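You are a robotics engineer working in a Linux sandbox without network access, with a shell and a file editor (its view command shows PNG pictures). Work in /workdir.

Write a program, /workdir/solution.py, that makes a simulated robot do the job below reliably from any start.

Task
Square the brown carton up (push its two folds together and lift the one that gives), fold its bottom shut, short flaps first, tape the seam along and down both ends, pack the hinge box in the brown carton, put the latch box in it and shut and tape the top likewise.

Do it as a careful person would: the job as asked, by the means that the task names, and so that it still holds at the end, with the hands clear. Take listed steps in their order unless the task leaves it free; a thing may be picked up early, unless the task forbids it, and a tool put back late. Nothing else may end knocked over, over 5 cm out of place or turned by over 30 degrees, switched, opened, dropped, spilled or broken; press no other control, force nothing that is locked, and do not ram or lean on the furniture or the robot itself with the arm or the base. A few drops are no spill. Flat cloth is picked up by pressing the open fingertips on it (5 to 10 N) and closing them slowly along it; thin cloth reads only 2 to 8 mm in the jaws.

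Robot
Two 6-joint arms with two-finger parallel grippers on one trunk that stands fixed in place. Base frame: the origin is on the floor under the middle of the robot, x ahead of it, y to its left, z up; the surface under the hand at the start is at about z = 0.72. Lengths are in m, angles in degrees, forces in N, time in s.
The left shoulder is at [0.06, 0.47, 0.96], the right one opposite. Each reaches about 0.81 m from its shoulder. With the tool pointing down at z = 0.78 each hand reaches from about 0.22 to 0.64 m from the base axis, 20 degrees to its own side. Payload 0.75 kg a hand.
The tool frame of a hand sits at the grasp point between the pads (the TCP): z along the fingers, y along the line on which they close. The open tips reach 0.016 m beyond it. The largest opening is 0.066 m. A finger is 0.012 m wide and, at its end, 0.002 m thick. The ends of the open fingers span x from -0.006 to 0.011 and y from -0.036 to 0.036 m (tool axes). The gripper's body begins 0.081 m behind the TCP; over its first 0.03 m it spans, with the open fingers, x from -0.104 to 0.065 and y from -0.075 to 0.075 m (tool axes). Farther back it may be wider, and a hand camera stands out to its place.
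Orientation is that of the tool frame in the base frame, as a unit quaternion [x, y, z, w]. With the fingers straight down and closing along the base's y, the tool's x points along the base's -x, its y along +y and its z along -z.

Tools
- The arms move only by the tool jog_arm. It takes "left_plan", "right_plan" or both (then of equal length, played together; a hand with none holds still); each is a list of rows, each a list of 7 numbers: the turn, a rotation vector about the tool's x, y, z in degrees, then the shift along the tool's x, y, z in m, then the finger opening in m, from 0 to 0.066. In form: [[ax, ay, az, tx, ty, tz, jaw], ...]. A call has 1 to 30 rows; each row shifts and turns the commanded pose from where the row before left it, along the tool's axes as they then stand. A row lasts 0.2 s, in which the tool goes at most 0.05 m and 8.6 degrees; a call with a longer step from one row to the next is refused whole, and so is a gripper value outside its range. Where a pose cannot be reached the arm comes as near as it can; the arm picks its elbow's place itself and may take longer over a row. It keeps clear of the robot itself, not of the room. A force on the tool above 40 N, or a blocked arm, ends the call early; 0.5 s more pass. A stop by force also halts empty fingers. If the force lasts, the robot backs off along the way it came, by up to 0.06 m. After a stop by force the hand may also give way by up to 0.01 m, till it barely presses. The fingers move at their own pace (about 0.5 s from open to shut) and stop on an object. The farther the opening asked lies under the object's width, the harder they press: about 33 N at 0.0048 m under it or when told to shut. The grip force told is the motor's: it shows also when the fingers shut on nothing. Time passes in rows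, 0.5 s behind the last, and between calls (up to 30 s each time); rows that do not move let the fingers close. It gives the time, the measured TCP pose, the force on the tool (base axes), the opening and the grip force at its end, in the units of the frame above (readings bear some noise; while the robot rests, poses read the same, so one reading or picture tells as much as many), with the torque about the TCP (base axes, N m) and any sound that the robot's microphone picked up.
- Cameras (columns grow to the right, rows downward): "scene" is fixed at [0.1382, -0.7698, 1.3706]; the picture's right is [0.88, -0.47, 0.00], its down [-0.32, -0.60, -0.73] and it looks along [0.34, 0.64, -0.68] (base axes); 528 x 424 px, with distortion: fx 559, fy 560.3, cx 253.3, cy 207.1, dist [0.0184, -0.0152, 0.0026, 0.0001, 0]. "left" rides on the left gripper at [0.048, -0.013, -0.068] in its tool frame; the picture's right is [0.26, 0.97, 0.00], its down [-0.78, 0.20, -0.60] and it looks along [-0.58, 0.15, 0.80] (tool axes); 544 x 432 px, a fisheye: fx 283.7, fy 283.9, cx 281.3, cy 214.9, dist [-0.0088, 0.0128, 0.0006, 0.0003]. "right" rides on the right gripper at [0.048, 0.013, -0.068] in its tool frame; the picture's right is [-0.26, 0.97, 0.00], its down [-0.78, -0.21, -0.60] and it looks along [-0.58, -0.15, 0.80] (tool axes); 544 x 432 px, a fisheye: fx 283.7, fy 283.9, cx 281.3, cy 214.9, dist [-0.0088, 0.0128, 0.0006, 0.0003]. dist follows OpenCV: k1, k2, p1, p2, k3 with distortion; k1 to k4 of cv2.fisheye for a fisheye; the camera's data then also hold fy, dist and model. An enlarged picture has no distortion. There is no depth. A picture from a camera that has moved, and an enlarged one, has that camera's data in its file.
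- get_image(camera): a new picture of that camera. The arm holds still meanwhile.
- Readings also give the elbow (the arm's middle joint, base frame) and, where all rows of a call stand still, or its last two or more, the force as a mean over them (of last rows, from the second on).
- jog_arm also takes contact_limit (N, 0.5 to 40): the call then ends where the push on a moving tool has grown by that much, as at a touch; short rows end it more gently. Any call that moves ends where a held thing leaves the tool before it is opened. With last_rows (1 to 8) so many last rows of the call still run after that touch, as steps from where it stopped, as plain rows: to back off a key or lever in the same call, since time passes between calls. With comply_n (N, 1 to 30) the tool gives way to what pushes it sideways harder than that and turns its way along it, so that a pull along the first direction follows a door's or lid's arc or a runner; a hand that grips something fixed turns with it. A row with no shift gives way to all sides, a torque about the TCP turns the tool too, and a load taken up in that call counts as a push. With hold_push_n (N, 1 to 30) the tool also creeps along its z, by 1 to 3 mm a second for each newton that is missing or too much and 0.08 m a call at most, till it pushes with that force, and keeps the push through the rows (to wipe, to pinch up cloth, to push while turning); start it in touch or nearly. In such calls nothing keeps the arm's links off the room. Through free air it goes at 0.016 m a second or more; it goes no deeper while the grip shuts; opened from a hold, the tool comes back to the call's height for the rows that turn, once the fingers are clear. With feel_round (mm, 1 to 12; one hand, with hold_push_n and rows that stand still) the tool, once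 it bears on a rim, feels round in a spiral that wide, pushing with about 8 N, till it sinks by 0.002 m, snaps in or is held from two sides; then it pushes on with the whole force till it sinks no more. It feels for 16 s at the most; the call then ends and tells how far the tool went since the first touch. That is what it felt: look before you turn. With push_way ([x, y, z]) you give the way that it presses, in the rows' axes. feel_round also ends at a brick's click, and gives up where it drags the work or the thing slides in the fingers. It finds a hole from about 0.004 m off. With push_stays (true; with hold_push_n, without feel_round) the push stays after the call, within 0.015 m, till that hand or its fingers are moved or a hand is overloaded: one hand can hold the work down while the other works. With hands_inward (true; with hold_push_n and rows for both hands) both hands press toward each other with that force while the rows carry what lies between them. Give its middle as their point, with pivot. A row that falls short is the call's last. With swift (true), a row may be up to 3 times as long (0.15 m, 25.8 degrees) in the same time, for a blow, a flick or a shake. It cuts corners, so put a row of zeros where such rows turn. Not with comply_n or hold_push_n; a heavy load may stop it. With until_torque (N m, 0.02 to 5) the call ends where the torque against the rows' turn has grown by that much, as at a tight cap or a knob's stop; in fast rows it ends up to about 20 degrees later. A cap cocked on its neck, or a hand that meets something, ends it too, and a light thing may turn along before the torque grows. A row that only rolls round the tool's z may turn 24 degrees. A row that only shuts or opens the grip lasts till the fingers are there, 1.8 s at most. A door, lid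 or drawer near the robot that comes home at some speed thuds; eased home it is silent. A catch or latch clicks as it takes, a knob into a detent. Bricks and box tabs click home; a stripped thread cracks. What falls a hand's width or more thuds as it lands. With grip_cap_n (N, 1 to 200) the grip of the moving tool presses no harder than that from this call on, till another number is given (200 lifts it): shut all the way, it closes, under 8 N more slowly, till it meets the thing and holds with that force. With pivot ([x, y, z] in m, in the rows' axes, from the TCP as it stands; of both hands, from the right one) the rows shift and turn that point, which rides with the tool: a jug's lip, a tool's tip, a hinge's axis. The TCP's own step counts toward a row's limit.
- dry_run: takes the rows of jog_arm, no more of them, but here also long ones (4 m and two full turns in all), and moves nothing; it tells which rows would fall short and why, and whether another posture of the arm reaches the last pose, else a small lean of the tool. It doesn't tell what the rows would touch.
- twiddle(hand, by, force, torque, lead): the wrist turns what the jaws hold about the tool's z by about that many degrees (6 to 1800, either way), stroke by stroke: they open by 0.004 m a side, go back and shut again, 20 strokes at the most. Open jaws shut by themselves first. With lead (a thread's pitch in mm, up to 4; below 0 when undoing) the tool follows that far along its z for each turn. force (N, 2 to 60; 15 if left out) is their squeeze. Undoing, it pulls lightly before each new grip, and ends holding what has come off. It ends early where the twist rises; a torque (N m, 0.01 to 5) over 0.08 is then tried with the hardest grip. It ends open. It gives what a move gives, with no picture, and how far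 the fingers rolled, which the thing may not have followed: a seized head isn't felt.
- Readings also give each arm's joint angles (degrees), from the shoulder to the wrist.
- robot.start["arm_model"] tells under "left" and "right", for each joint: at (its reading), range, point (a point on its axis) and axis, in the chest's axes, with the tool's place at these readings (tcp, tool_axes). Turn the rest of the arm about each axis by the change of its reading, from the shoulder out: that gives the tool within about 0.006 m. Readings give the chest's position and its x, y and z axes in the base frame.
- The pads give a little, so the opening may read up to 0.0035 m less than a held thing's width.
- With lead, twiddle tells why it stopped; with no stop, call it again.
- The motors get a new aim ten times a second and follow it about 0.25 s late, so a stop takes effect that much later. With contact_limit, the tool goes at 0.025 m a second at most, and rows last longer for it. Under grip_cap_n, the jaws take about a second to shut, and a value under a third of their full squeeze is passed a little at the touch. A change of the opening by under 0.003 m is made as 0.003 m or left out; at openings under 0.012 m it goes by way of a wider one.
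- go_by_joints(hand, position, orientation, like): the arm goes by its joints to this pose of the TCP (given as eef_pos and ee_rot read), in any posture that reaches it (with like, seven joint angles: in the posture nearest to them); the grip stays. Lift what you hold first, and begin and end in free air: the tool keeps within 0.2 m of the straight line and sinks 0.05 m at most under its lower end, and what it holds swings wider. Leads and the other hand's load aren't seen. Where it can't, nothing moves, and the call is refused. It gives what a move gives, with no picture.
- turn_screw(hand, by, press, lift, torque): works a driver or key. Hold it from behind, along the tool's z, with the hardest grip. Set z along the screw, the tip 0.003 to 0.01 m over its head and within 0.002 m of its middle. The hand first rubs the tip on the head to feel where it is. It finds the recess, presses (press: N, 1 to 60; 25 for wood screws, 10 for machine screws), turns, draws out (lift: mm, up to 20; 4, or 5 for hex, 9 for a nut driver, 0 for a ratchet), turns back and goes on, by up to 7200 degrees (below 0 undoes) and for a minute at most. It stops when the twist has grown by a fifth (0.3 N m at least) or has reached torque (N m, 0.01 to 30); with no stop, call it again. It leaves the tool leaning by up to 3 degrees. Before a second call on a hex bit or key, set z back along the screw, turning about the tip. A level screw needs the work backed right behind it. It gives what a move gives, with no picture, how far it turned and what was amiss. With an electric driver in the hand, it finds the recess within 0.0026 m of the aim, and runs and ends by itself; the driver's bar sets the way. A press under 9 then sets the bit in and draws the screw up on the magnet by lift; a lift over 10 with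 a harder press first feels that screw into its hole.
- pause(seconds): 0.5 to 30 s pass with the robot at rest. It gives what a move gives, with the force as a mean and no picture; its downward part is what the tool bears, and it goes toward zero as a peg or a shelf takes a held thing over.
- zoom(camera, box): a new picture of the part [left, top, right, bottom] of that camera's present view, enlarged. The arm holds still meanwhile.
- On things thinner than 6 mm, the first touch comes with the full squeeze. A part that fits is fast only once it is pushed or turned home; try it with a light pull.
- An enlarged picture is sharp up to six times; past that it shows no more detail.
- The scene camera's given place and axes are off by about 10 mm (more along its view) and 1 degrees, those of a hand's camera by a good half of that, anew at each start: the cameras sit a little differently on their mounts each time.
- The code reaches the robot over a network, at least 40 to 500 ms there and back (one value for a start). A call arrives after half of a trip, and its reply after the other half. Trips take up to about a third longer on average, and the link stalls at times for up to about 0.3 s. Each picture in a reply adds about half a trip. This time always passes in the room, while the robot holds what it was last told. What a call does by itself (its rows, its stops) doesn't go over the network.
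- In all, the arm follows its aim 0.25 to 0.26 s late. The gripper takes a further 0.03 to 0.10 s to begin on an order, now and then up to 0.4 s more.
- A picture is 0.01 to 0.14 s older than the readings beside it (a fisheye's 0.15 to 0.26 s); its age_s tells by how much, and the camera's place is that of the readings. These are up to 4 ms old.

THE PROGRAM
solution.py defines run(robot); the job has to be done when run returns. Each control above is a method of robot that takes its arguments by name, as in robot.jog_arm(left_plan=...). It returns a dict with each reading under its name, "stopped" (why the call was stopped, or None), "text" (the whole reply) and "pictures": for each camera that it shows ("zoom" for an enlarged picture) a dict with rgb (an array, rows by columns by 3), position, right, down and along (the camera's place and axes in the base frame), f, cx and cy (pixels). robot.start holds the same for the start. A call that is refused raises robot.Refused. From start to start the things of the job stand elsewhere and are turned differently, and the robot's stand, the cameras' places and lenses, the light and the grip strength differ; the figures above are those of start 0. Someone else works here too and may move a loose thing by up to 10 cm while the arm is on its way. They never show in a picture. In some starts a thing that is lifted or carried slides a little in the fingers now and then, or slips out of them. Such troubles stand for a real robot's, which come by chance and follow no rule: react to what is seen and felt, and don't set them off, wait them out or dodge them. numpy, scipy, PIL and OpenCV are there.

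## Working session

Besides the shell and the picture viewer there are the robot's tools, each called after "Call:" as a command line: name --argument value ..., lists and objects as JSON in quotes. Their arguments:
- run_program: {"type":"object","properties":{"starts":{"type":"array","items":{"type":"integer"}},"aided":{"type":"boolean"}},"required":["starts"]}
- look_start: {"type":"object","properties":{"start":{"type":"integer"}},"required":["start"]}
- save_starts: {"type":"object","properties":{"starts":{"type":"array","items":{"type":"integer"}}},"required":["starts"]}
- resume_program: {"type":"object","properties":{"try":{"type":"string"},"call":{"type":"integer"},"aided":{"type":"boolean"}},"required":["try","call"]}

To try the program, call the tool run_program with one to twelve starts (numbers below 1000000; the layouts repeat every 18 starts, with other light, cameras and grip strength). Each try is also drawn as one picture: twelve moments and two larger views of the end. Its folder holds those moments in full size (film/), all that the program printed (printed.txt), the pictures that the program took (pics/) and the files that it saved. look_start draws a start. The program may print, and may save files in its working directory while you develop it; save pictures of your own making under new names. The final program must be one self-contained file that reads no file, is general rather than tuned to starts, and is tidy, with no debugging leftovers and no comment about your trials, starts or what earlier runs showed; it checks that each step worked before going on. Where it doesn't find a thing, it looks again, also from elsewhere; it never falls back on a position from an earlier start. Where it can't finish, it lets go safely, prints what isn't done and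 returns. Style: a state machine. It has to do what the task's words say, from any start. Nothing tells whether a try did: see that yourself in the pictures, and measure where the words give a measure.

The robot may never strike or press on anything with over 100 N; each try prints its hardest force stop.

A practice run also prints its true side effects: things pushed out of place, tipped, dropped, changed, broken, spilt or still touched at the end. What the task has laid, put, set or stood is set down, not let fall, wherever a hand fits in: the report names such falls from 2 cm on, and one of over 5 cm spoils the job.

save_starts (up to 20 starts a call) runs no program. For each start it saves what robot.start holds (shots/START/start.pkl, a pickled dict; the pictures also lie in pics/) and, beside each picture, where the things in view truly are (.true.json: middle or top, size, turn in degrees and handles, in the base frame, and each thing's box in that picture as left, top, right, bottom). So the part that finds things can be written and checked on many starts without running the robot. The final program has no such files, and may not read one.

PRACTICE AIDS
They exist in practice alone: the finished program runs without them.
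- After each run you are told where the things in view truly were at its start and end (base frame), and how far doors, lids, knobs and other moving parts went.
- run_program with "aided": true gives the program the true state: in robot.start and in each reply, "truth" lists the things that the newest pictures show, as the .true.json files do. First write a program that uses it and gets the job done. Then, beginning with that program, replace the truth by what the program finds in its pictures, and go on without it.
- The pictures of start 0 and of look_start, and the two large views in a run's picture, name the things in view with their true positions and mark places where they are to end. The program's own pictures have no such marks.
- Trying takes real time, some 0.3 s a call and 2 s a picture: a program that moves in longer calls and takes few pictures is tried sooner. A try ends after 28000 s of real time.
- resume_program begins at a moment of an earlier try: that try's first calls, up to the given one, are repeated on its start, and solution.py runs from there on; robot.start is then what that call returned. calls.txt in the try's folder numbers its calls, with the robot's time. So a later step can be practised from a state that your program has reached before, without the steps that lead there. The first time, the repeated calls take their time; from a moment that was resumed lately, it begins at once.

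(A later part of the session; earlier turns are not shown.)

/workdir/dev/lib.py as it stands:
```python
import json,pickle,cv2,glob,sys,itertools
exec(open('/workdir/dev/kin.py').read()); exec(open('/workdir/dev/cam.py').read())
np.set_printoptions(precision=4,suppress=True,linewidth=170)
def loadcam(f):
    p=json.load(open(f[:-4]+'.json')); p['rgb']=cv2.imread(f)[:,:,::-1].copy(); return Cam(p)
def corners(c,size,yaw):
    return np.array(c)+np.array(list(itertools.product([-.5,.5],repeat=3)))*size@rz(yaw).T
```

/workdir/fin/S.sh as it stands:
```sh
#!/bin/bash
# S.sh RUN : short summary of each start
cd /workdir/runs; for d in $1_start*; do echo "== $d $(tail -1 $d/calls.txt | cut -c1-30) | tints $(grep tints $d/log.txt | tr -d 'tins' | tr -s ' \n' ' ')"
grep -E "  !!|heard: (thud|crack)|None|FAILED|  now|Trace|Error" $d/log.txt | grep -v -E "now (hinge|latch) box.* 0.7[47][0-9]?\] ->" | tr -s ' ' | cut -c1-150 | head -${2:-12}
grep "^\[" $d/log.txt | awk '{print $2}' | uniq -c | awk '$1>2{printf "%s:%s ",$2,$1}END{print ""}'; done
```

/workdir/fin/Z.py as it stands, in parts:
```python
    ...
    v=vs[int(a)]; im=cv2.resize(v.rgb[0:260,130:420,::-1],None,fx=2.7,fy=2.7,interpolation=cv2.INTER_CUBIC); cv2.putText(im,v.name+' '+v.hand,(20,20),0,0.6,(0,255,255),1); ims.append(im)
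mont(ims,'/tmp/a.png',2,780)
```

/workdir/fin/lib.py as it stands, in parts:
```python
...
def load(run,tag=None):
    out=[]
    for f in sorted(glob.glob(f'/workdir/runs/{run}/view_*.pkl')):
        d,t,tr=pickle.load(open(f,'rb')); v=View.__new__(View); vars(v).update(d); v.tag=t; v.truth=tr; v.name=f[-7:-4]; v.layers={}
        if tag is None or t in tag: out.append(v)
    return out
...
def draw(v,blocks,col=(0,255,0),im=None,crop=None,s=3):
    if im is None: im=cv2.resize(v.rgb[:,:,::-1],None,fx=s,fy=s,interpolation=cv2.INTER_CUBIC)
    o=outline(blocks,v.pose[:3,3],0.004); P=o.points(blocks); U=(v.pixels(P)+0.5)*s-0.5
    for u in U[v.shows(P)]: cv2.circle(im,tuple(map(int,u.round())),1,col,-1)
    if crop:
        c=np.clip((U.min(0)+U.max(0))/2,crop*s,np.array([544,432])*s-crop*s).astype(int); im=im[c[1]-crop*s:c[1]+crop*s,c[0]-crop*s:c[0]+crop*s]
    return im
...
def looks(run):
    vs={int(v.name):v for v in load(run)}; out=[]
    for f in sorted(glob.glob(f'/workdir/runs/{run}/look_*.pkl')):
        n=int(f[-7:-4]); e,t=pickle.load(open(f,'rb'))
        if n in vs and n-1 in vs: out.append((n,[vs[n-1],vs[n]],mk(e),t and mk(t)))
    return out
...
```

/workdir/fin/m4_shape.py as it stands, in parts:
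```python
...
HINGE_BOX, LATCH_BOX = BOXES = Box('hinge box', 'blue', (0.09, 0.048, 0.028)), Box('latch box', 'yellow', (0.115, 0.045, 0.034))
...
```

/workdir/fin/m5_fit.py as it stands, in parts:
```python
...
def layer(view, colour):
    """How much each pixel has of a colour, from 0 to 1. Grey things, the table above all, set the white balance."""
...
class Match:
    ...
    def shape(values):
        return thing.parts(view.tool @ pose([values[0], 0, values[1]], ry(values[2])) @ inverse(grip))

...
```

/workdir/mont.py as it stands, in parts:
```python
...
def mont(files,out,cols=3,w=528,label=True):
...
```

Call:
run_program --starts '[45,31,35,18,19,20,21,22,23,24]' --aided true

```text
start 45: the program ran to its end; ended at 1002 s after 463 calls; force stops 0; side effects: none; picture: runs/089_start45/film.png
truly, at the start (base frame, m): brown carton middle [0.378, -0.147, 0.722], turned -77.0 degrees; hinge box middle [0.401, 0.041, 0.734], turned 64.0 degrees; brown carton inside top [0.34, -0.155, 0.798], turned -77.0 degrees; latch box middle [0.523, 0.062, 0.737], turned -109.0 degrees; brown carton back wall middle [0.411, -0.293, 0.731], turned to 178.0 degrees (shut 90.0, open 0.0); brown carton right wall middle [0.419, -0.327, 0.724], turned to 2.0 degrees (shut 90.0, open 0.0); brown carton back bottom flap middle [0.329, -0.311, 0.731], turned to 0.0 degrees (shut 90.0, open 0.0); brown carton left wall middle [0.371, -0.112, 0.728], turned to 2.0 degrees (shut 90.0, open 0.0); brown carton right bottom flap middle [0.341, -0.345, 0.724], turned to -0.0 degrees (shut 90.0, open 0.0); brown carton left top flap middle [0.449, -0.095, 0.728], turned to 0.0 degrees (shut 90.0, open 0.0); brown carton back top flap middle [0.493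, -0.275, 0.731], turned to 0.0 degrees (shut 90.0, open 0.0); brown carton right top flap middle [0.497, -0.31, 0.724], turned to -0.0 degrees (shut 90.0, open 0.0); brown carton left bottom flap middle [0.293, -0.13, 0.728], turned to 0.0 degrees (shut 90.0, open 0.0); brown carton front top flap middle [0.46, -0.128, 0.722], turned to 0.0 degrees (shut 90.0, open 0.0); brown carton front bottom flap middle [0.297, -0.165, 0.722], turned to 0.0 degrees (shut 90.0, open 0.0); red tape gun middle [0.42, -0.63, 0.749], turned 7.0 degrees
truly, at the end (base frame, m): brown carton middle [0.413, -0.081, 0.767], turned -48.0 degrees; brown carton right top flap middle [0.406, -0.187, 0.809], turned to 90.0 degrees (shut 90.0, open 0.0); brown carton right wall middle [0.432, -0.216, 0.767], turned to 89.9 degrees (shut 90.0, open 0.0); brown carton back top flap middle [0.328, -0.159, 0.813], turned to 90.2 degrees (shut 90.0, open 0.0); brown carton back wall middle [0.3, -0.185, 0.767], turned to 90.0 degrees (shut 90.0, open 0.0); red tape gun middle [0.419, -0.629, 0.749], turned 8.0 degrees; brown carton front top flap middle [0.385, -0.107, 0.813], turned to 90.3 degrees (shut 90.0, open 0.0); brown carton left top flap middle [0.307, -0.079, 0.809], turned to 90.0 degrees (shut 90.0, open 0.0); brown carton left wall middle [0.281, -0.05, 0.767], turned to 89.9 degrees (shut 90.0, open 0.0); leaflet middle [0.751, -0.267, 0.853], turned -91.0 degrees
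truly, parts that move: brown carton back wall turns from 90 (shut) to 0 (open) degrees: 178 at the start, 45 to 178 on the way, 90 at the end; brown carton right wall turns from 90 (shut) to 0 (open) degrees: 2 at the start, 2 to 135 on the way, 89.9 at the end; brown carton back bottom flap turns from 90 (shut) to 0 (open) degrees: 0 at the start, -51.4 to 90.8 on the way, 90 at the end; brown carton left wall turns from 90 (shut) to 0 (open) degrees: 2 at the start, 2 to 135 on the way, 89.9 at the end; brown carton right bottom flap turns from 90 (shut) to 0 (open) degrees: -0 at the start, -0 to 144.5 on the way, 89.7 at the end; brown carton left top flap turns from 90 (shut) to 0 (open) degrees: 0 at the start, 0 to 144.4 on the way, 90 at the end; brown carton back top flap turns from 90 (shut) to 0 (open) degrees: 0 at the start, -77 to 91 on the way, 90.2 at the end; brown carton right top flap turns from 90 (shut) to 0 (open) degrees: -0 at the start, -0 to 144.2 on the way, 90 at the end
While making room: the latch box is not where it was.

start 31: the program ran to its end; ended at 1014 s after 454 calls; force stops 0; side effects: none; picture: runs/089_start31/film.png
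truly, at the start (base frame, m): hinge box middle [0.296, 0.113, 0.734], turned -67.0 degrees; brown carton inside top [0.43, -0.196, 0.798], turned -116.0 degrees; latch box middle [0.436, 0.08, 0.737], turned -69.0 degrees; brown carton back wall middle [0.4, -0.348, 0.731], turned to 178.0 degrees (shut 90.0, open 0.0); brown carton back bottom flap middle [0.324, -0.311, 0.731], turned to 0.0 degrees (shut 90.0, open 0.0); brown carton right bottom flap middle [0.313, -0.345, 0.724], turned to -0.0 degrees (shut 90.0, open 0.0); brown carton right wall middle [0.385, -0.38, 0.724], turned to 2.0 degrees (shut 90.0, open 0.0); brown carton back top flap middle [0.475, -0.384, 0.731], turned to 0.0 degrees (shut 90.0, open 0.0); brown carton front bottom flap middle [0.39, -0.176, 0.722], turned to 0.0 degrees (shut 90.0, open 0.0); brown carton right top flap middle [0.457, -0.414, 0.724], turned to -0.0 degrees (shut 90.0, open 0.0); brown carton left bottom flap middle [0.409, -0.146, 0.728], turned to 0.0 degrees (shut 90.0, open 0.0); brown carton left wall middle [0.481, -0.181, 0.728], turned to 2.0 degrees (shut 90.0, open 0.0); brown carton front top flap middle [0.541, -0.249, 0.722], turned to 0.0 degrees (shut 90.0, open 0.0); brown carton left top flap middle [0.552, -0.216, 0.728], turned to 0.0 degrees (shut 90.0, open 0.0); red tape gun middle [0.368, -0.624, 0.749], turned -2.0 degrees; leaflet middle [0.737, -0.224, 0.853], turned -99.0 degrees
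truly, at the end (base frame, m): brown carton middle [0.415, -0.079, 0.767], turned -48.0 degrees; brown carton right top flap middle [0.408, -0.186, 0.809], turned to 90.0 degrees (shut 90.0, open 0.0); brown carton right wall middle [0.434, -0.214, 0.767], turned to 89.9 degrees (shut 90.0, open 0.0); brown carton back top flap middle [0.33, -0.157, 0.813], turned to 90.1 degrees (shut 90.0, open 0.0); brown carton back wall middle [0.302, -0.183, 0.767], turned to 90.1 degrees (shut 90.0, open 0.0); red tape gun middle [0.37, -0.62, 0.749], turned -1.0 degrees; brown carton front top flap middle [0.387, -0.105, 0.813], turned to 90.3 degrees (shut 90.0, open 0.0); brown carton left top flap middle [0.309, -0.077, 0.809], turned to 90.0 degrees (shut 90.0, open 0.0); brown carton left wall middle [0.283, -0.049, 0.767], turned to 89.9 degrees (shut 90.0, open 0.0); leaflet middle [0.737, -0.224, 0.853], turned -99.0 degrees
truly, parts that move: brown carton back wall turns from 90 (shut) to 0 (open) degrees: 178 at the start, 45 to 178 on the way, 90.1 at the end; brown carton back bottom flap turns from 90 (shut) to 0 (open) degrees: 0 at the start, -49.7 to 90.9 on the way, 90 at the end; brown carton right bottom flap turns from 90 (shut) to 0 (open) degrees: -0 at the start, -0 to 144.2 on the way, 89.7 at the end; brown carton right wall turns from 90 (shut) to 0 (open) degrees: 2 at the start, 2 to 135 on the way, 89.9 at the end; brown carton back top flap turns from 90 (shut) to 0 (open) degrees: 0 at the start, -76.6 to 91 on the way, 90.1 at the end; brown carton front bottom flap turns from 90 (shut) to 0 (open) degrees: 0 at the start, -42.4 to 90.9 on the way, 90 at the end; brown carton right top flap turns from 90 (shut) to 0 (open) degrees: -0 at the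 start, -0 to 144.2 on the way, 90 at the end; brown carton left bottom flap turns from 90 (shut) to 0 (open) degrees: 0 at the start, 0 to 144.4 on the way, 89.7 at the end

start 35: the program ran to its end; ended at 1084 s after 518 calls; force stops 0; side effects: none; picture: runs/089_start35/film.png
truly, at the start (base frame, m): brown carton middle [0.391, 0.005, 0.722], turned -112.0 degrees; hinge box middle [0.452, 0.212, 0.734], turned 82.0 degrees; brown carton inside top [0.354, 0.02, 0.798], turned -112.0 degrees; latch box middle [0.561, 0.331, 0.737], turned -9.0 degrees; brown carton back bottom flap middle [0.257, -0.103, 0.731], turned to 0.0 degrees (shut 90.0, open 0.0); brown carton front bottom flap middle [0.313, 0.036, 0.722], turned to 0.0 degrees (shut 90.0, open 0.0); brown carton back wall middle [0.335, -0.134, 0.731], turned to 178.0 degrees (shut 90.0, open 0.0); brown carton right bottom flap middle [0.247, -0.137, 0.724], turned to -0.0 degrees (shut 90.0, open 0.0); brown carton left bottom flap middle [0.33, 0.068, 0.728], turned to 0.0 degrees (shut 90.0, open 0.0); brown carton right wall middle [0.321, -0.167, 0.724], turned to 2.0 degrees (shut 90.0, open 0.0); brown carton left wall middle [0.404, 0.038, 0.728], turned to 2.0 degrees (shut 90.0, open 0.0); brown carton back top flap middle [0.412, -0.165, 0.731], turned to 0.0 degrees (shut 90.0, open 0.0); brown carton front top flap middle [0.468, -0.026, 0.722], turned to 0.0 degrees (shut 90.0, open 0.0); brown carton right top flap middle [0.396, -0.196, 0.724], turned to -0.0 degrees (shut 90.0, open 0.0); brown carton left top flap middle [0.478, 0.008, 0.728], turned to 0.0 degrees (shut 90.0, open 0.0); folding rule middle [0.83, 0.41, 0.737], turned -92.0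 degrees
truly, at the end (base frame, m): brown carton middle [0.408, -0.079, 0.767], turned -47.0 degrees; red tape gun middle [0.422, -0.436, 0.749], turned -3.0 degrees; brown carton right top flap middle [0.402, -0.185, 0.809], turned to 90.0 degrees (shut 90.0, open 0.0); brown carton right wall middle [0.428, -0.213, 0.767], turned to 89.8 degrees (shut 90.0, open 0.0); brown carton back top flap middle [0.324, -0.158, 0.813], turned to 90.1 degrees (shut 90.0, open 0.0); brown carton back wall middle [0.296, -0.184, 0.767], turned to 90.2 degrees (shut 90.0, open 0.0); brown carton front top flap middle [0.38, -0.105, 0.813], turned to 90.3 degrees (shut 90.0, open 0.0); brown carton left top flap middle [0.302, -0.077, 0.809], turned to 90.0 degrees (shut 90.0, open 0.0); brown carton left wall middle [0.276, -0.049, 0.767], turned to 89.8 degrees (shut 90.0, open 0.0)
truly, parts that move: brown carton back bottom flap turns from 90 (shut) to 0 (open) degrees: 0 at the start, -48.2 to 90.6 on the way, 90 at the end; brown carton front bottom flap turns from 90 (shut) to 0 (open) degrees: 0 at the start, -43.7 to 90.6 on the way, 90 at the end; brown carton back wall turns from 90 (shut) to 0 (open) degrees: 178 at the start, 45 to 178 on the way, 90.2 at the end; brown carton right bottom flap turns from 90 (shut) to 0 (open) degrees: -0 at the start, -0 to 144.3 on the way, 89.7 at the end; brown carton left bottom flap turns from 90 (shut) to 0 (open) degrees: 0 at the start, 0 to 143.8 on the way, 89.7 at the end; brown carton right wall turns from 90 (shut) to 0 (open) degrees: 2 at the start, 2 to 135 on the way, 89.8 at the end; brown carton left wall turns from 90 (shut) to 0 (open) degrees: 2 at the start, 2 to 135 on the way, 89.8 at the end; brown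 carton back top flap turns from 90 (shut) to 0 (open) degrees: 0 at the start, -77.6 to 91 on the way, 90.1 at the end
While making room: the latch box is not where it was.

start 18: the program ran to its end; ended at 1012 s after 480 calls; force stops 0; side effects: none; picture: runs/089_start18/film.png
truly, at the start (base frame, m): brown carton middle [0.32, -0.135, 0.722], turned -90.0 degrees; hinge box middle [0.394, 0.201, 0.734], turned -170.0 degrees; brown carton inside top [0.28, -0.135, 0.798], turned -90.0 degrees; latch box middle [0.444, 0.1, 0.737], turned 175.0 degrees; brown carton left wall middle [0.32, -0.1, 0.728], turned to 2.0 degrees (shut 90.0, open 0.0); brown carton left bottom flap middle [0.24, -0.1, 0.728], turned to 0.0 degrees (shut 90.0, open 0.0); brown carton left top flap middle [0.4, -0.1, 0.728], turned to 0.0 degrees (shut 90.0, open 0.0); brown carton front bottom flap middle [0.236, -0.135, 0.722], turned to 0.0 degrees (shut 90.0, open 0.0); brown carton front top flap middle [0.404, -0.135, 0.722], turned to 0.0 degrees (shut 90.0, open 0.0); brown carton back wall middle [0.32, -0.285, 0.731], turned to 178.0 degrees (shut 90.0, open 0.0); brown carton back bottom flap middle [0.236, -0.285, 0.731], turned to 0.0 degrees (shut 90.0, open 0.0); brown carton back top flap middle [0.404, -0.285, 0.731], turned to 0.0 degrees (shut 90.0, open 0.0); brown carton right wall middle [0.32, -0.32, 0.724], turned to 2.0 degrees (shut 90.0, open 0.0); brown carton right bottom flap middle [0.24, -0.32, 0.724], turned to -0.0 degrees (shut 90.0, open 0.0); brown carton right top flap middle [0.4, -0.32, 0.724], turned to -0.0 degrees (shut 90.0, open 0.0); leaflet middle [0.699, -0.21, 0.853], turned -90.0 degrees
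truly, at the end (base frame, m): brown carton middle [0.412, -0.083, 0.767], turned -47.0 degrees; brown carton right top flap middle [0.406, -0.189, 0.809], turned to 90.0 degrees (shut 90.0, open 0.0); red tape gun middle [0.355, -0.556, 0.749], turned 11.0 degrees; brown carton right wall middle [0.432, -0.217, 0.767], turned to 89.9 degrees (shut 90.0, open 0.0); brown carton back top flap middle [0.327, -0.161, 0.813], turned to 90.2 degrees (shut 90.0, open 0.0); brown carton back wall middle [0.299, -0.187, 0.767], turned to 90.1 degrees (shut 90.0, open 0.0); brown carton front top flap middle [0.384, -0.109, 0.813], turned to 90.3 degrees (shut 90.0, open 0.0); brown carton left top flap middle [0.306, -0.081, 0.809], turned to 90.0 degrees (shut 90.0, open 0.0); brown carton left wall middle [0.28, -0.053, 0.767], turned to 89.9 degrees (shut 90.0, open 0.0); leaflet middle [0.699, -0.21, 0.853], turned -90.0 degrees
truly, parts that move: brown carton left wall turns from 90 (shut) to 0 (open) degrees: 2 at the start, 2 to 135 on the way, 89.9 at the end; brown carton left bottom flap turns from 90 (shut) to 0 (open) degrees: 0 at the start, 0 to 144.6 on the way, 89.7 at the end; brown carton left top flap turns from 90 (shut) to 0 (open) degrees: 0 at the start, 0 to 144.5 on the way, 90 at the end; brown carton front bottom flap turns from 90 (shut) to 0 (open) degrees: 0 at the start, -40.3 to 90.8 on the way, 90 at the end; brown carton front top flap turns from 90 (shut) to 0 (open) degrees: 0 at the start, -75 to 91 on the way, 90.3 at the end; brown carton back wall turns from 90 (shut) to 0 (open) degrees: 178 at the start, 45 to 178 on the way, 90.1 at the end; brown carton back bottom flap turns from 90 (shut) to 0 (open) degrees: 0 at the start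, -50.2 to 90.8 on the way, 90 at the end; brown carton back top flap turns from 90 (shut) to 0 (open) degrees: 0 at the start, -79.7 to 91 on the way, 90.2 at the end
While taping the seam: the arm was stopped: stopped in row 6 (right hand): the held thing left the tool; the commanded pose is now the measured one.

start 19: the program ran to its end; ended at 989 s after 450 calls; force stops 0; side effects: none; picture: runs/089_start19/film.png
truly, at the start (base frame, m): brown carton middle [0.456, -0.131, 0.722], turned -95.0 degrees; hinge box middle [0.26, 0.11, 0.734], turned 26.0 degrees; brown carton inside top [0.417, -0.128, 0.798], turned -95.0 degrees; latch box middle [0.458, 0.136, 0.737], turned -142.0 degrees; brown carton back bottom flap middle [0.359, -0.273, 0.731], turned to 0.0 degrees (shut 90.0, open 0.0); brown carton front bottom flap middle [0.373, -0.123, 0.722], turned to 0.0 degrees (shut 90.0, open 0.0); brown carton back wall middle [0.442, -0.281, 0.731], turned to 178.0 degrees (shut 90.0, open 0.0); brown carton left bottom flap middle [0.38, -0.089, 0.728], turned to 0.0 degrees (shut 90.0, open 0.0); brown carton left wall middle [0.46, -0.096, 0.728], turned to 2.0 degrees (shut 90.0, open 0.0); brown carton back top flap middle [0.526, -0.288, 0.731], turned to 0.0 degrees (shut 90.0, open 0.0); brown carton front top flap middle [0.54, -0.139, 0.722], turned to 0.0 degrees (shut 90.0, open 0.0); brown carton left top flap middle [0.539, -0.104, 0.728], turned to 0.0 degrees (shut 90.0, open 0.0); red tape gun middle [0.385, -0.468, 0.749], turned 16.0 degrees; leaflet middle [0.709, -0.19, 0.853], turned -104.0 degrees
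truly, at the end (base frame, m): brown carton middle [0.411, -0.083, 0.767], turned -47.0 degrees; red tape gun middle [0.387, -0.471, 0.749], turned 16.0 degrees; brown carton right top flap middle [0.404, -0.19, 0.809], turned to 90.0 degrees (shut 90.0, open 0.0); brown carton right wall middle [0.43, -0.218, 0.767], turned to 89.8 degrees (shut 90.0, open 0.0); brown carton back top flap middle [0.326, -0.162, 0.813], turned to 90.2 degrees (shut 90.0, open 0.0); brown carton back wall middle [0.298, -0.187, 0.767], turned to 90.2 degrees (shut 90.0, open 0.0); brown carton front top flap middle [0.383, -0.109, 0.813], turned to 90.3 degrees (shut 90.0, open 0.0); brown carton left top flap middle [0.305, -0.081, 0.809], turned to 90.0 degrees (shut 90.0, open 0.0); brown carton left wall middle [0.279, -0.053, 0.767], turned to 89.8 degrees (shut 90.0, open 0.0); leaflet middle [0.709, -0.19, 0.853], turned -104.0 degrees
truly, parts that move: brown carton back bottom flap turns from 90 (shut) to 0 (open) degrees: 0 at the start, -48.7 to 90.7 on the way, 90 at the end; brown carton front bottom flap turns from 90 (shut) to 0 (open) degrees: 0 at the start, -40.6 to 90.7 on the way, 90 at the end; brown carton back wall turns from 90 (shut) to 0 (open) degrees: 178 at the start, 45 to 178 on the way, 90.2 at the end; brown carton left bottom flap turns from 90 (shut) to 0 (open) degrees: 0 at the start, 0 to 144.5 on the way, 89.7 at the end; brown carton left wall turns from 90 (shut) to 0 (open) degrees: 2 at the start, 2 to 135 on the way, 89.8 at the end; brown carton back top flap turns from 90 (shut) to 0 (open) degrees: 0 at the start, -75.4 to 91 on the way, 90.2 at the end; brown carton front top flap turns from 90 (shut) to 0 (open) degrees: 0 at the start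, -74.5 to 91 on the way, 90.3 at the end; brown carton left top flap turns from 90 (shut) to 0 (open) degrees: 0 at the start, 0 to 144.2 on the way, 90 at the end

start 20: the program ran to its end; ended at 962 s after 443 calls; force stops 0; side effects: none; picture: runs/089_start20/film.png
truly, at the start (base frame, m): brown carton middle [0.417, -0.069, 0.722], turned -63.0 degrees; hinge box middle [0.287, 0.151, 0.734], turned -122.0 degrees; brown carton inside top [0.382, -0.087, 0.798], turned -63.0 degrees; latch box middle [0.49, 0.174, 0.737], turned 62.0 degrees; brown carton back bottom flap middle [0.412, -0.241, 0.731], turned to 0.0 degrees (shut 90.0, open 0.0); brown carton back wall middle [0.486, -0.202, 0.731], turned to 178.0 degrees (shut 90.0, open 0.0); brown carton back top flap middle [0.561, -0.164, 0.731], turned to 0.0 degrees (shut 90.0, open 0.0); brown carton front bottom flap middle [0.343, -0.108, 0.722], turned to 0.0 degrees (shut 90.0, open 0.0); brown carton left bottom flap middle [0.33, -0.075, 0.728], turned to 0.0 degrees (shut 90.0, open 0.0); red tape gun middle [0.501, -0.4, 0.749], turned 3.0 degrees; brown carton left wall middle [0.401, -0.038, 0.728], turned to 2.0 degrees (shut 90.0, open 0.0); brown carton front top flap middle [0.492, -0.031, 0.722], turned to 0.0 degrees (shut 90.0, open 0.0); brown carton left top flap middle [0.472, -0.001, 0.728], turned to 0.0 degrees (shut 90.0, open 0.0); leaflet middle [0.733, -0.05, 0.853], turned -82.0 degrees
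truly, at the end (base frame, m): brown carton middle [0.41, -0.083, 0.767], turned -47.0 degrees; brown carton right top flap middle [0.404, -0.19, 0.809], turned to 90.0 degrees (shut 90.0, open 0.0); red tape gun middle [0.501, -0.404, 0.749], turned 3.0 degrees; brown carton right wall middle [0.43, -0.218, 0.767], turned to 89.8 degrees (shut 90.0, open 0.0); brown carton back top flap middle [0.325, -0.162, 0.813], turned to 90.1 degrees (shut 90.0, open 0.0); brown carton back wall middle [0.297, -0.188, 0.767], turned to 90.2 degrees (shut 90.0, open 0.0); brown carton front top flap middle [0.382, -0.109, 0.813], turned to 90.3 degrees (shut 90.0, open 0.0); brown carton left top flap middle [0.304, -0.082, 0.809], turned to 90.0 degrees (shut 90.0, open 0.0); brown carton left wall middle [0.278, -0.054, 0.767], turned to 89.8 degrees (shut 90.0, open 0.0)
truly, parts that move: brown carton back bottom flap turns from 90 (shut) to 0 (open) degrees: 0 at the start, -49.4 to 90.8 on the way, 90 at the end; brown carton back wall turns from 90 (shut) to 0 (open) degrees: 178 at the start, 45 to 178 on the way, 90.2 at the end; brown carton back top flap turns from 90 (shut) to 0 (open) degrees: 0 at the start, -79 to 91 on the way, 90.1 at the end; brown carton front bottom flap turns from 90 (shut) to 0 (open) degrees: 0 at the start, -38.7 to 90.8 on the way, 90 at the end; brown carton left bottom flap turns from 90 (shut) to 0 (open) degrees: 0 at the start, 0 to 144.2 on the way, 89.7 at the end; brown carton left wall turns from 90 (shut) to 0 (open) degrees: 2 at the start, 2 to 135 on the way, 89.8 at the end; brown carton front top flap turns from 90 (shut) to 0 (open) degrees: 0 at the start, -77.7 to 91 on the way, 90.3 at the end; brown carton left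 top flap turns from 90 (shut) to 0 (open) degrees: 0 at the start, 0 to 144.3 on the way, 90 at the end

start 21: the program ran to its end; ended at 950 s after 476 calls; force stops 0; side effects: none; picture: runs/089_start21/film.png
truly, at the start (base frame, m): brown carton middle [0.406, -0.204, 0.722], turned -82.0 degrees; hinge box middle [0.35, 0.049, 0.734], turned 33.0 degrees; brown carton inside top [0.367, -0.21, 0.798], turned -82.0 degrees; latch box middle [0.494, 0.136, 0.737], turned -133.0 degrees; brown carton left bottom flap middle [0.322, -0.181, 0.728], turned to 0.0 degrees (shut 90.0, open 0.0); brown carton front bottom flap middle [0.323, -0.217, 0.722], turned to 0.0 degrees (shut 90.0, open 0.0); brown carton left wall middle [0.401, -0.17, 0.728], turned to 2.0 degrees (shut 90.0, open 0.0); brown carton left top flap middle [0.48, -0.158, 0.728], turned to 0.0 degrees (shut 90.0, open 0.0); brown carton back bottom flap middle [0.345, -0.365, 0.731], turned to 0.0 degrees (shut 90.0, open 0.0); brown carton back wall middle [0.428, -0.353, 0.731], turned to 178.0 degrees (shut 90.0, open 0.0); brown carton front top flap middle [0.489, -0.192, 0.722], turned to 0.0 degrees (shut 90.0, open 0.0); brown carton right bottom flap middle [0.354, -0.399, 0.724], turned to -0.0 degrees (shut 90.0, open 0.0); brown carton right wall middle [0.433, -0.388, 0.724], turned to 2.0 degrees (shut 90.0, open 0.0); brown carton back top flap middle [0.511, -0.34, 0.731], turned to 0.0 degrees (shut 90.0, open 0.0); brown carton right top flap middle [0.512, -0.376, 0.724], turned to -0.0 degrees (shut 90.0, open 0.0); leaflet middle [0.702, -0.236, 0.853], turned -101.0 degrees
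truly, at the end (base frame, m): brown carton middle [0.412, -0.082, 0.767], turned -47.0 degrees; brown carton right top flap middle [0.406, -0.188, 0.809], turned to 90.0 degrees (shut 90.0, open 0.0); brown carton right wall middle [0.432, -0.216, 0.767], turned to 89.9 degrees (shut 90.0, open 0.0); brown carton back top flap middle [0.327, -0.16, 0.813], turned to 90.1 degrees (shut 90.0, open 0.0); brown carton back wall middle [0.299, -0.186, 0.767], turned to 90.1 degrees (shut 90.0, open 0.0); red tape gun middle [0.422, -0.609, 0.749], turned -8.0 degrees; brown carton front top flap middle [0.384, -0.108, 0.813], turned to 90.3 degrees (shut 90.0, open 0.0); brown carton left top flap middle [0.306, -0.08, 0.809], turned to 90.0 degrees (shut 90.0, open 0.0); leaflet middle [0.702, -0.236, 0.853], turned -101.0 degrees; brown carton left wall middle [0.28, -0.052, 0.767], turned to 89.9 degrees (shut 90.0, open 0.0)
truly, parts that move: brown carton left bottom flap turns from 90 (shut) to 0 (open) degrees: 0 at the start, 0 to 144.2 on the way, 89.7 at the end; brown carton front bottom flap turns from 90 (shut) to 0 (open) degrees: 0 at the start, -39.2 to 90.7 on the way, 90 at the end; brown carton left wall turns from 90 (shut) to 0 (open) degrees: 2 at the start, 2 to 135 on the way, 89.9 at the end; brown carton left top flap turns from 90 (shut) to 0 (open) degrees: 0 at the start, 0 to 144 on the way, 90 at the end; brown carton back bottom flap turns from 90 (shut) to 0 (open) degrees: 0 at the start, -50.5 to 90.7 on the way, 90 at the end; brown carton back wall turns from 90 (shut) to 0 (open) degrees: 178 at the start, 45 to 178 on the way, 90.1 at the end; brown carton front top flap turns from 90 (shut) to 0 (open) degrees: 0 at the start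, -75.9 to 91.1 on the way, 90.3 at the end; brown carton right bottom flap turns from 90 (shut) to 0 (open) degrees: -0 at the start, -0 to 144.1 on the way, 89.7 at the end
While making room: the latch box is not where it was.

start 22: the program ran to its end; ended at 923 s after 441 calls; force stops 0; side effects: none; picture: runs/089_start22/film.png
truly, at the start (base frame, m): brown carton middle [0.32, -0.135, 0.722], turned -90.0 degrees; hinge box middle [0.289, 0.209, 0.734], turned 125.0 degrees; brown carton inside top [0.28, -0.135, 0.798], turned -90.0 degrees; latch box middle [0.476, 0.156, 0.737], turned -110.0 degrees; brown carton front top flap middle [0.404, -0.135, 0.722], turned to 0.0 degrees (shut 90.0, open 0.0); brown carton left top flap middle [0.4, -0.1, 0.728], turned to 0.0 degrees (shut 90.0, open 0.0); brown carton left wall middle [0.32, -0.1, 0.728], turned to 2.0 degrees (shut 90.0, open 0.0); brown carton back top flap middle [0.404, -0.285, 0.731], turned to 0.0 degrees (shut 90.0, open 0.0); brown carton back wall middle [0.32, -0.285, 0.731], turned to 178.0 degrees (shut 90.0, open 0.0); brown carton left bottom flap middle [0.24, -0.1, 0.728], turned to 0.0 degrees (shut 90.0, open 0.0); brown carton right top flap middle [0.4, -0.32, 0.724], turned to -0.0 degrees (shut 90.0, open 0.0); brown carton front bottom flap middle [0.236, -0.135, 0.722], turned to 0.0 degrees (shut 90.0, open 0.0); brown carton right wall middle [0.32, -0.32, 0.724], turned to 2.0 degrees (shut 90.0, open 0.0); brown carton back bottom flap middle [0.236, -0.285, 0.731], turned to 0.0 degrees (shut 90.0, open 0.0); brown carton right bottom flap middle [0.24, -0.32, 0.724], turned to -0.0 degrees (shut 90.0, open 0.0); leaflet middle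 [0.699, -0.21, 0.853], turned -90.0 degrees
truly, at the end (base frame, m): brown carton middle [0.413, -0.077, 0.767], turned -47.0 degrees; brown carton right top flap middle [0.407, -0.183, 0.809], turned to 90.0 degrees (shut 90.0, open 0.0); red tape gun middle [0.355, -0.556, 0.749], turned 11.0 degrees; brown carton right wall middle [0.433, -0.211, 0.767], turned to 89.9 degrees (shut 90.0, open 0.0); brown carton back top flap middle [0.329, -0.156, 0.813], turned to 90.2 degrees (shut 90.0, open 0.0); brown carton back wall middle [0.301, -0.182, 0.767], turned to 90.1 degrees (shut 90.0, open 0.0); brown carton front top flap middle [0.385, -0.103, 0.813], turned to 90.3 degrees (shut 90.0, open 0.0); brown carton left top flap middle [0.307, -0.076, 0.809], turned to 90.0 degrees (shut 90.0, open 0.0); leaflet middle [0.699, -0.21, 0.853], turned -90.0 degrees; brown carton left wall middle [0.28, -0.048, 0.767], turned to 89.9 degrees (shut 90.0, open 0.0)
truly, parts that move: brown carton front top flap turns from 90 (shut) to 0 (open) degrees: 0 at the start, -76.3 to 91 on the way, 90.3 at the end; brown carton left top flap turns from 90 (shut) to 0 (open) degrees: 0 at the start, 0 to 144 on the way, 90 at the end; brown carton left wall turns from 90 (shut) to 0 (open) degrees: 2 at the start, 2 to 135 on the way, 89.9 at the end; brown carton back top flap turns from 90 (shut) to 0 (open) degrees: 0 at the start, -76.7 to 91 on the way, 90.2 at the end; brown carton back wall turns from 90 (shut) to 0 (open) degrees: 178 at the start, 45 to 178 on the way, 90.1 at the end; brown carton left bottom flap turns from 90 (shut) to 0 (open) degrees: 0 at the start, 0 to 144 on the way, 89.7 at the end; brown carton right top flap turns from 90 (shut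) to 0 (open) degrees: -0 at the start, -0 to 144.5 on the way, 90 at the end; brown carton front bottom flap turns from 90 (shut) to 0 (open) degrees: 0 at the start, -42.1 to 90.7 on the way, 90 at the end

start 23: the program ran to its end; ended at 912 s after 445 calls; force stops 0; side effects: none; picture: runs/089_start23/film.png
truly, at the start (base frame, m): brown carton middle [0.37, -0.135, 0.722], turned -90.0 degrees; hinge box middle [0.294, 0.056, 0.734], turned -35.0 degrees; brown carton inside top [0.33, -0.135, 0.798], turned -90.0 degrees; latch box middle [0.285, 0.203, 0.737], turned -126.0 degrees; brown carton back wall middle [0.37, -0.285, 0.731], turned to 178.0 degrees (shut 90.0, open 0.0); brown carton left wall middle [0.37, -0.1, 0.728], turned to 2.0 degrees (shut 90.0, open 0.0); brown carton back top flap middle [0.454, -0.285, 0.731], turned to 0.0 degrees (shut 90.0, open 0.0); brown carton front top flap middle [0.454, -0.135, 0.722], turned to 0.0 degrees (shut 90.0, open 0.0); brown carton back bottom flap middle [0.286, -0.285, 0.731], turned to 0.0 degrees (shut 90.0, open 0.0); brown carton front bottom flap middle [0.286, -0.135, 0.722], turned to 0.0 degrees (shut 90.0, open 0.0); brown carton left top flap middle [0.45, -0.1, 0.728], turned to 0.0 degrees (shut 90.0, open 0.0); brown carton left bottom flap middle [0.29, -0.1, 0.728], turned to 0.0 degrees (shut 90.0, open 0.0); leaflet middle [0.749, -0.21, 0.853], turned -90.0 degrees; red tape gun middle [0.404, -0.556, 0.749], turned 10.0 degrees
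truly, at the end (base frame, m): brown carton middle [0.413, -0.078, 0.767], turned -47.0 degrees; brown carton right top flap middle [0.408, -0.184, 0.809], turned to 90.0 degrees (shut 90.0, open 0.0); red tape gun middle [0.405, -0.554, 0.749], turned 10.0 degrees; brown carton right wall middle [0.434, -0.212, 0.767], turned to 89.9 degrees (shut 90.0, open 0.0); brown carton back top flap middle [0.329, -0.157, 0.813], turned to 90.2 degrees (shut 90.0, open 0.0); brown carton back wall middle [0.302, -0.183, 0.767], turned to 90.1 degrees (shut 90.0, open 0.0); brown carton front top flap middle [0.386, -0.104, 0.813], turned to 90.3 degrees (shut 90.0, open 0.0); brown carton left top flap middle [0.307, -0.077, 0.809], turned to 90.0 degrees (shut 90.0, open 0.0); brown carton left wall middle [0.281, -0.049, 0.767], turned to 89.9 degrees (shut 90.0, open 0.0)
truly, parts that move: brown carton back wall turns from 90 (shut) to 0 (open) degrees: 178 at the start, 45 to 178 on the way, 90.1 at the end; brown carton left wall turns from 90 (shut) to 0 (open) degrees: 2 at the start, 2 to 135 on the way, 89.9 at the end; brown carton back top flap turns from 90 (shut) to 0 (open) degrees: 0 at the start, -76.7 to 90.9 on the way, 90.2 at the end; brown carton front top flap turns from 90 (shut) to 0 (open) degrees: 0 at the start, -76 to 90.9 on the way, 90.3 at the end; brown carton back bottom flap turns from 90 (shut) to 0 (open) degrees: 0 at the start, -51.7 to 90.8 on the way, 90 at the end; brown carton front bottom flap turns from 90 (shut) to 0 (open) degrees: 0 at the start, -42.8 to 90.8 on the way, 90 at the end; brown carton left top flap turns from 90 (shut) to 0 (open) degrees: 0 at the start, -0.1 to 143.7 on the way, 90 at the end; brown carton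 left bottom flap turns from 90 (shut) to 0 (open) degrees: 0 at the start, 0 to 144.1 on the way, 89.7 at the end

start 24: the program ran to its end; ended at 1101 s after 567 calls; force stops 0; side effects: none; picture: runs/089_start24/film.png
truly, at the start (base frame, m): brown carton middle [0.42, -0.185, 0.722], turned -90.0 degrees; hinge box middle [0.41, 0.122, 0.734], turned 110.0 degrees; brown carton inside top [0.38, -0.185, 0.798], turned -90.0 degrees; latch box middle [0.557, 0.009, 0.737], turned 130.0 degrees; brown carton front bottom flap middle [0.336, -0.185, 0.722], turned to 0.0 degrees (shut 90.0, open 0.0); brown carton left bottom flap middle [0.34, -0.15, 0.728], turned to 0.0 degrees (shut 90.0, open 0.0); brown carton back bottom flap middle [0.336, -0.335, 0.731], turned to 0.0 degrees (shut 90.0, open 0.0); brown carton left wall middle [0.42, -0.15, 0.728], turned to 2.0 degrees (shut 90.0, open 0.0); brown carton back wall middle [0.42, -0.335, 0.731], turned to 178.0 degrees (shut 90.0, open 0.0); brown carton front top flap middle [0.504, -0.185, 0.722], turned to 0.0 degrees (shut 90.0, open 0.0); brown carton left top flap middle [0.5, -0.15, 0.728], turned to 0.0 degrees (shut 90.0, open 0.0); brown carton back top flap middle [0.504, -0.335, 0.731], turned to 0.0 degrees (shut 90.0, open 0.0); red tape gun middle [0.454, -0.606, 0.749], turned 10.0 degrees
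truly, at the end (base frame, m): brown carton middle [0.416, -0.082, 0.767], turned -47.0 degrees; brown carton right top flap middle [0.409, -0.188, 0.809], turned to 90.0 degrees (shut 90.0, open 0.0); brown carton right wall middle [0.435, -0.216, 0.767], turned to 90.0 degrees (shut 90.0, open 0.0); brown carton back top flap middle [0.33, -0.16, 0.813], turned to 90.2 degrees (shut 90.0, open 0.0); brown carton back wall middle [0.302, -0.186, 0.767], turned to 90.0 degrees (shut 90.0, open 0.0); red tape gun middle [0.452, -0.607, 0.749], turned 10.0 degrees; brown carton front top flap middle [0.388, -0.108, 0.813], turned to 90.3 degrees (shut 90.0, open 0.0); brown carton left top flap middle [0.309, -0.08, 0.809], turned to 90.0 degrees (shut 90.0, open 0.0); brown carton left wall middle [0.283, -0.052, 0.767], turned to 90.0 degrees (shut 90.0, open 0.0)
truly, parts that move: brown carton front bottom flap turns from 90 (shut) to 0 (open) degrees: 0 at the start, -42.5 to 90.8 on the way, 90 at the end; brown carton left bottom flap turns from 90 (shut) to 0 (open) degrees: 0 at the start, 0 to 144.3 on the way, 89.7 at the end; brown carton back bottom flap turns from 90 (shut) to 0 (open) degrees: 0 at the start, -49.5 to 90.8 on the way, 90 at the end; brown carton left wall turns from 90 (shut) to 0 (open) degrees: 2 at the start, 2 to 135 on the way, 90 at the end; brown carton back wall turns from 90 (shut) to 0 (open) degrees: 178 at the start, 45 to 178 on the way, 90 at the end; brown carton front top flap turns from 90 (shut) to 0 (open) degrees: 0 at the start, -78.6 to 91 on the way, 90.3 at the end; brown carton left top flap turns from 90 (shut) to 0 (open) degrees: 0 at the start, 0 to 144.2 on the way, 90 at the end; brown carton back top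 flap turns from 90 (shut) to 0 (open) degrees: 0 at the start, -75.6 to 91 on the way, 90.2 at the end
While taping the seam: the carton is not to be seen as it should stand.
While taping the seam: the carton is not to be seen as it should stand.
While taping the seam: the carton is not to be seen as it should stand.
While taping the seam: the carton is not to be seen as it should stand.
While taping the seam: the carton is not to be seen as it should stand.
While taping the seam: the carton is not to be seen as it should stand.
While taping the seam: the carton is not to be seen as it should stand.
While taping the seam: the carton is not to be seen as it should stand.
While taping the seam: the carton is not to be seen as it should stand.
While taping the seam: the carton is not to be seen as it should stand.
While taping the seam: the carton is not to be seen as it should stand.
Not done: taping the seam (at work on the top) and the steps after it.
```

```bash
cd /workdir/fin; ./S.sh 089 6 | grep -v "locate .* None" | cut -c1-140; grep -h peak ../runs/089*/log.txt | tr '\n' ' '; sed -n '/^def sharpness/,/^def tape_tints/p' m5*.py; grep -A4 "TAPE/top" ../runs/089_start24/log.txt | grep carton | head -4 | cut -c1-190
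```

```text
== 089_start18 480 1012.2 s jog_arm | tints  [0.45 0.6 0.51] [0.45 0.59 0.52] 
369 now hinge box [0.353 0.036 0.74 ] -> [ 0.353 -0.125 0.74 ] yaw 41.0 tilt 1
388 now red tape gun [ 0.429 -0.555 0.766] -> [ 0.412 -0.57 0.749] yaw -7.0 tilt 0
 !! 388 While taping the seam: the arm was stopped: stopped in row 6 (right hand): the held thing left the tool; the commanded pose is now t
PARK_BOXES/bottom:3 PACK/top:3 TAPE/top:4 
== 089_start19 450 989.2 s jog_arm | tints  [0.37 0.53 0.52] [0.35 0.53 0.58] 
PARK_BOXES/bottom:3 FETCH_FLAT/bottom:3 PACK/top:3 
== 089_start20 443 961.6 s jog_arm | tints  [0.37 0.51 0.58] [0.37 0.53 0.56] 
PARK_BOXES/bottom:3 PACK/top:3 
== 089_start21 476 949.8 s jog_arm | tints  [0.42 0.53 0.51] [0.46 0.5 0.52] 
35 now latch box [0.494 0.136 0.737] -> [0.508 0.119 0.737] yaw -133.0 tilt 0
36 now latch box [0.508 0.119 0.737] -> [0.533 0.087 0.737] yaw -133.0 tilt 0
37 again FAILED 0.77 0.00 [ 0.494 0.136 47.572] true [ 0.53 0.087 -132.469] z 0.737 tilt 0
 !! 37 While making room: the latch box is not where it was.
PARK_BOXES/bottom:4 FETCH_FLAT/bottom:3 PACK/top:3 
== 089_start22 441 922.7 s jog_arm | tints  [0.33 0.56 0.53] [0.37 0.56 0.57] 
PARK_BOXES/bottom:3 PACK/top:3 
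== 089_start23 445 911.7 s jog_arm | tints  [0.54 0.54 0.57] [0.54 0.51 0.57] 
PARK_BOXES/bottom:3 PACK/top:3 
== 089_start24 567 1101.1 s jog_arm | tints  [0.3 0.57 0.52] 
432 carton !! None x 0.3566 y -0.1350 h 132.9 z 0.047 sh 90.0 S 90 90 L 90 90(np.float64(0.0), array([0., 0., 1.])) q 0.59 0.51 0.59 0.51 
435 carton !! None x 0.3566 y -0.1350 h 132.9 z 0.047 sh 90.0 S 90 90 L 90 90(np.float64(0.0), array([0., 0., 1.])) q 0.6 0.5 0.61 0.51 
 !! 435 While taping the seam: the carton is not to be seen as it should stand.
PARK_BOXES/bottom:3 PACK/top:3 TAPE/top:13 
== 089_start31 454 1013.5 s jog_arm | tints  [0.56 0.56 0.56] [0.6 0.56 0.57] 
PARK_BOXES/bottom:3 FETCH_FLAT/bottom:3 PACK/top:3 
== 089_start35 518 1084.1 s jog_arm | tints  [0.54 0.04 0.55] [0.55 0.51 0.53] [0.54 0.51 0.56] 
39 again FAILED 0.88 0.54 [ 0.572 0.336 -9.306] true [ 0.568 0.328 -9.304] z 0.737 tilt 0
 !! 39 While making room: the latch box is not where it was.
PARK_BOXES/bottom:4 TAPE/bottom:3 PACK/top:3 
== 089_start45 463 1001.7 s jog_arm | tints  [0.38 0.52 0.52] [0.41 0.54 0.58] 
35 now latch box [0.523 0.062 0.737] -> [0.583 0.061 0.737] yaw -102.0 tilt 0
37 again FAILED 0.77 0.00 [ 0.521 0.063 71.543] true [ 0.583 0.061 -102.198] z 0.737 tilt 0
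 !! 37 While making room: the latch box is not where it was.
54 now latch box [0.585 0.061 0.738] -> [0.582 0.062 0.782] yaw -96.0 tilt 2
PARK_BOXES/bottom:4 PACK/top:3 
peak MB 254 cpu 50.590220796 peak MB 253 cpu 45.947695925 peak MB 254 cpu 42.706591761 peak MB 252 cpu 47.992843148 peak MB 252 cpu 43.103982504 peak MB 252 cpu 43.63152223 peak MB 252 cpu 89.253118624 peak MB 253 cpu 43.854834871 peak MB 254 cpu 52.767568946 peak MB 253 cpu 47.914021325 def sharpness(view, edges, blocks):
    """For each edge point in view, from 0 to 1: how much the picture changes across it, with card on its inner side."""
    edges = edges[view.shows(edges.points(blocks))]
    points = edges.points(blocks)
    pixels = view.pixels(points)
    normals = unit(view.pixels(points + edges.outward * 1e-3) - pixels)
    across = pixels[:, None] + normals[:, None] * np.arange(-3, 2.1)[:, None]
    change = np.max([np.ptp(lookup(layer(view, tone), across), axis=1) for tone in ('reddish', 'bluish')], 0)
    return ramp(change, 0.06, 0.25) * ramp(lookup(layer(view, 'lit card'), pixels - 5 * normals), 0, 0.5)


def flap_evidence(view, blocks, index):
    """How well the three free edges of one of the carton's upper flaps show. Seen edge on, a flap tells nothing."""
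    flap, eye = blocks[index:index + 1], view.pose[:3, 3]
    facing = abs(unit(apply(inverse(flap[0][0]), eye))[1])
    edges = rims(flap, eye)
    edges = edges[edges.local[:, 2] > 0.008 - FLAP / 2]
    edges = edges[pierced(eye, edges.points(flap) + edges.outward * 5e-4 - eye, solids_of(blocks)) > 0.99]
    return (sharpness(view, edges, flap) - 0.55).sum() * ramp(facing, 0.08, 0.2)


def fit_carton(views, guess, reach, turn):
    """Fits the carton in one stance. Returns how sharply its outline shows, from 0 to 1, and the carton."""
    values, spread = guess.values, [0.02, 0.02, 10, 10]
    for reach, turn, margin in ((reach, turn, 0.016), (0.012, 5, 0.006)):
        _, values = search(guess.shape, values, views, 'card', reach, turn, margin)
    values = refine(guess.shape, values, spread + [10] * 4, views, 'card', (12, 8, 5, 3))
    if guess.height != ON_SIDE and not guess.shut:
        for flap in (2, 3, 0, 1):
            def evidence(angle):
                blocks = guess.shape([*values[:4 + flap], angle, *values[5 + flap:]])
                return sum(flap_evidence(view, blocks, 3 * flap + 1) for view in views) - 0.05 * abs(angle - guess.values[4 + flap])

            values[4 + flap] = max(range(-60, 91, 3), key=evidence)
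        values = refine(guess.shape, values, spread + [1] * 4, views, 'card', (6, 3))
    blocks = guess.shape(values)
    quality = np.concatenate([sharpness(view, outline(blocks, view.pose[:3, 3]), blocks) for view in views]).mean()
    return quality, replace(guess, place=tuple(values[:3]), shear=values[3], shorts=tuple(values[4:6]), longs=tuple(values[6:]))


def locate_carton(views, guesses):
    """The carton as it stands, if it fits one of the guesses, at its place or up to a hand's width away."""
    for reach, turn in ((0.03, 10), (0.13, 60)):
        best = (0.8, None)
        for guess in guesses:
            best = max(best, fit_carton(views, guess, reach, turn), key=lambda one: one[0])
            if best[0] > 0.92:
                break
        if best[0] > 0.86 or reach > 0.1:
            return best[1]


def tape_tints(views, mouth):
382   carton x 0.3566 y -0.1326 h 132.5 z 0.047 sh 90.0 S 90 84 L 54 52 q 0.98 err 1.5 -0.4 h -0.2 sh -0 F 3 -3 2 -0
432   carton !! None x 0.3566 y -0.1350 h 132.9 z 0.047 sh 90.0 S 90 90 L 90 90(np.float64(0.0), array([0., 0., 1.])) q 0.59 0.51 0.59 0.51 
435   carton !! None x 0.3566 y -0.1350 h 132.9 z 0.047 sh 90.0 S 90 90 L 90 90(np.float64(0.0), array([0., 0., 1.])) q 0.6 0.5 0.61 0.51 
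  !! 435 While taping the seam: the carton is not to be seen as it should stand.
```

```bash
cd /workdir/fin; grep -E "push|grasp" ../runs/089_start35/log.txt | head -24 | awk '{printf "%s:%s/%s ",$1,$3,$5}'; cat > t.py <<'EOF'
from lib import *
ims=[];L=[]
for n,vs,e,t in looks('089_start24'):
    if n==432:
        for v in vs: ims.append(draw(v,t.shape(t.values),s=2)); L.append(cv2.resize(np.dstack([(layer(v,'card')*255).astype(np.uint8)]*3),None,fx=2,fy=2))
v=[v for v in load('089_start35') if v.name=='039'][0]
b=replace(LATCH_BOX,place=(0.572,0.336,-9.3)); ims.append(draw(v,b.shape(),s=2)); L.append(cv2.resize(np.dstack([(layer(v,'yellow')*255).astype(np.uint8)]*3),None,fx=2,fy=2))
mont(ims+L,'/tmp/a.png',3,520)
EOF
OMP_NUM_THREADS=1 python3 t.py
```

```text
113:19.4/ 234:19.5/ 243:3.7/22.1 244:3.6/22.1 245:4.6/22.1 246:4.9/22.4 247:4.7/23.1 248:5.4/23.1 260:2.5/22.8 261:2.9/23.1 262:4.8/23.1 263:5.3/23.1 287:20.2/ 296:5.1/22.1 297:4.4/22.4 298:5.3/22.8 310:2.0/22.1 311:2.3/22.4 312:2.1/22.8 313:3.8/23.1 314:4.0/23.1 315:4.8/23.1 316:4.7/23.5 459:20.3/ 
```

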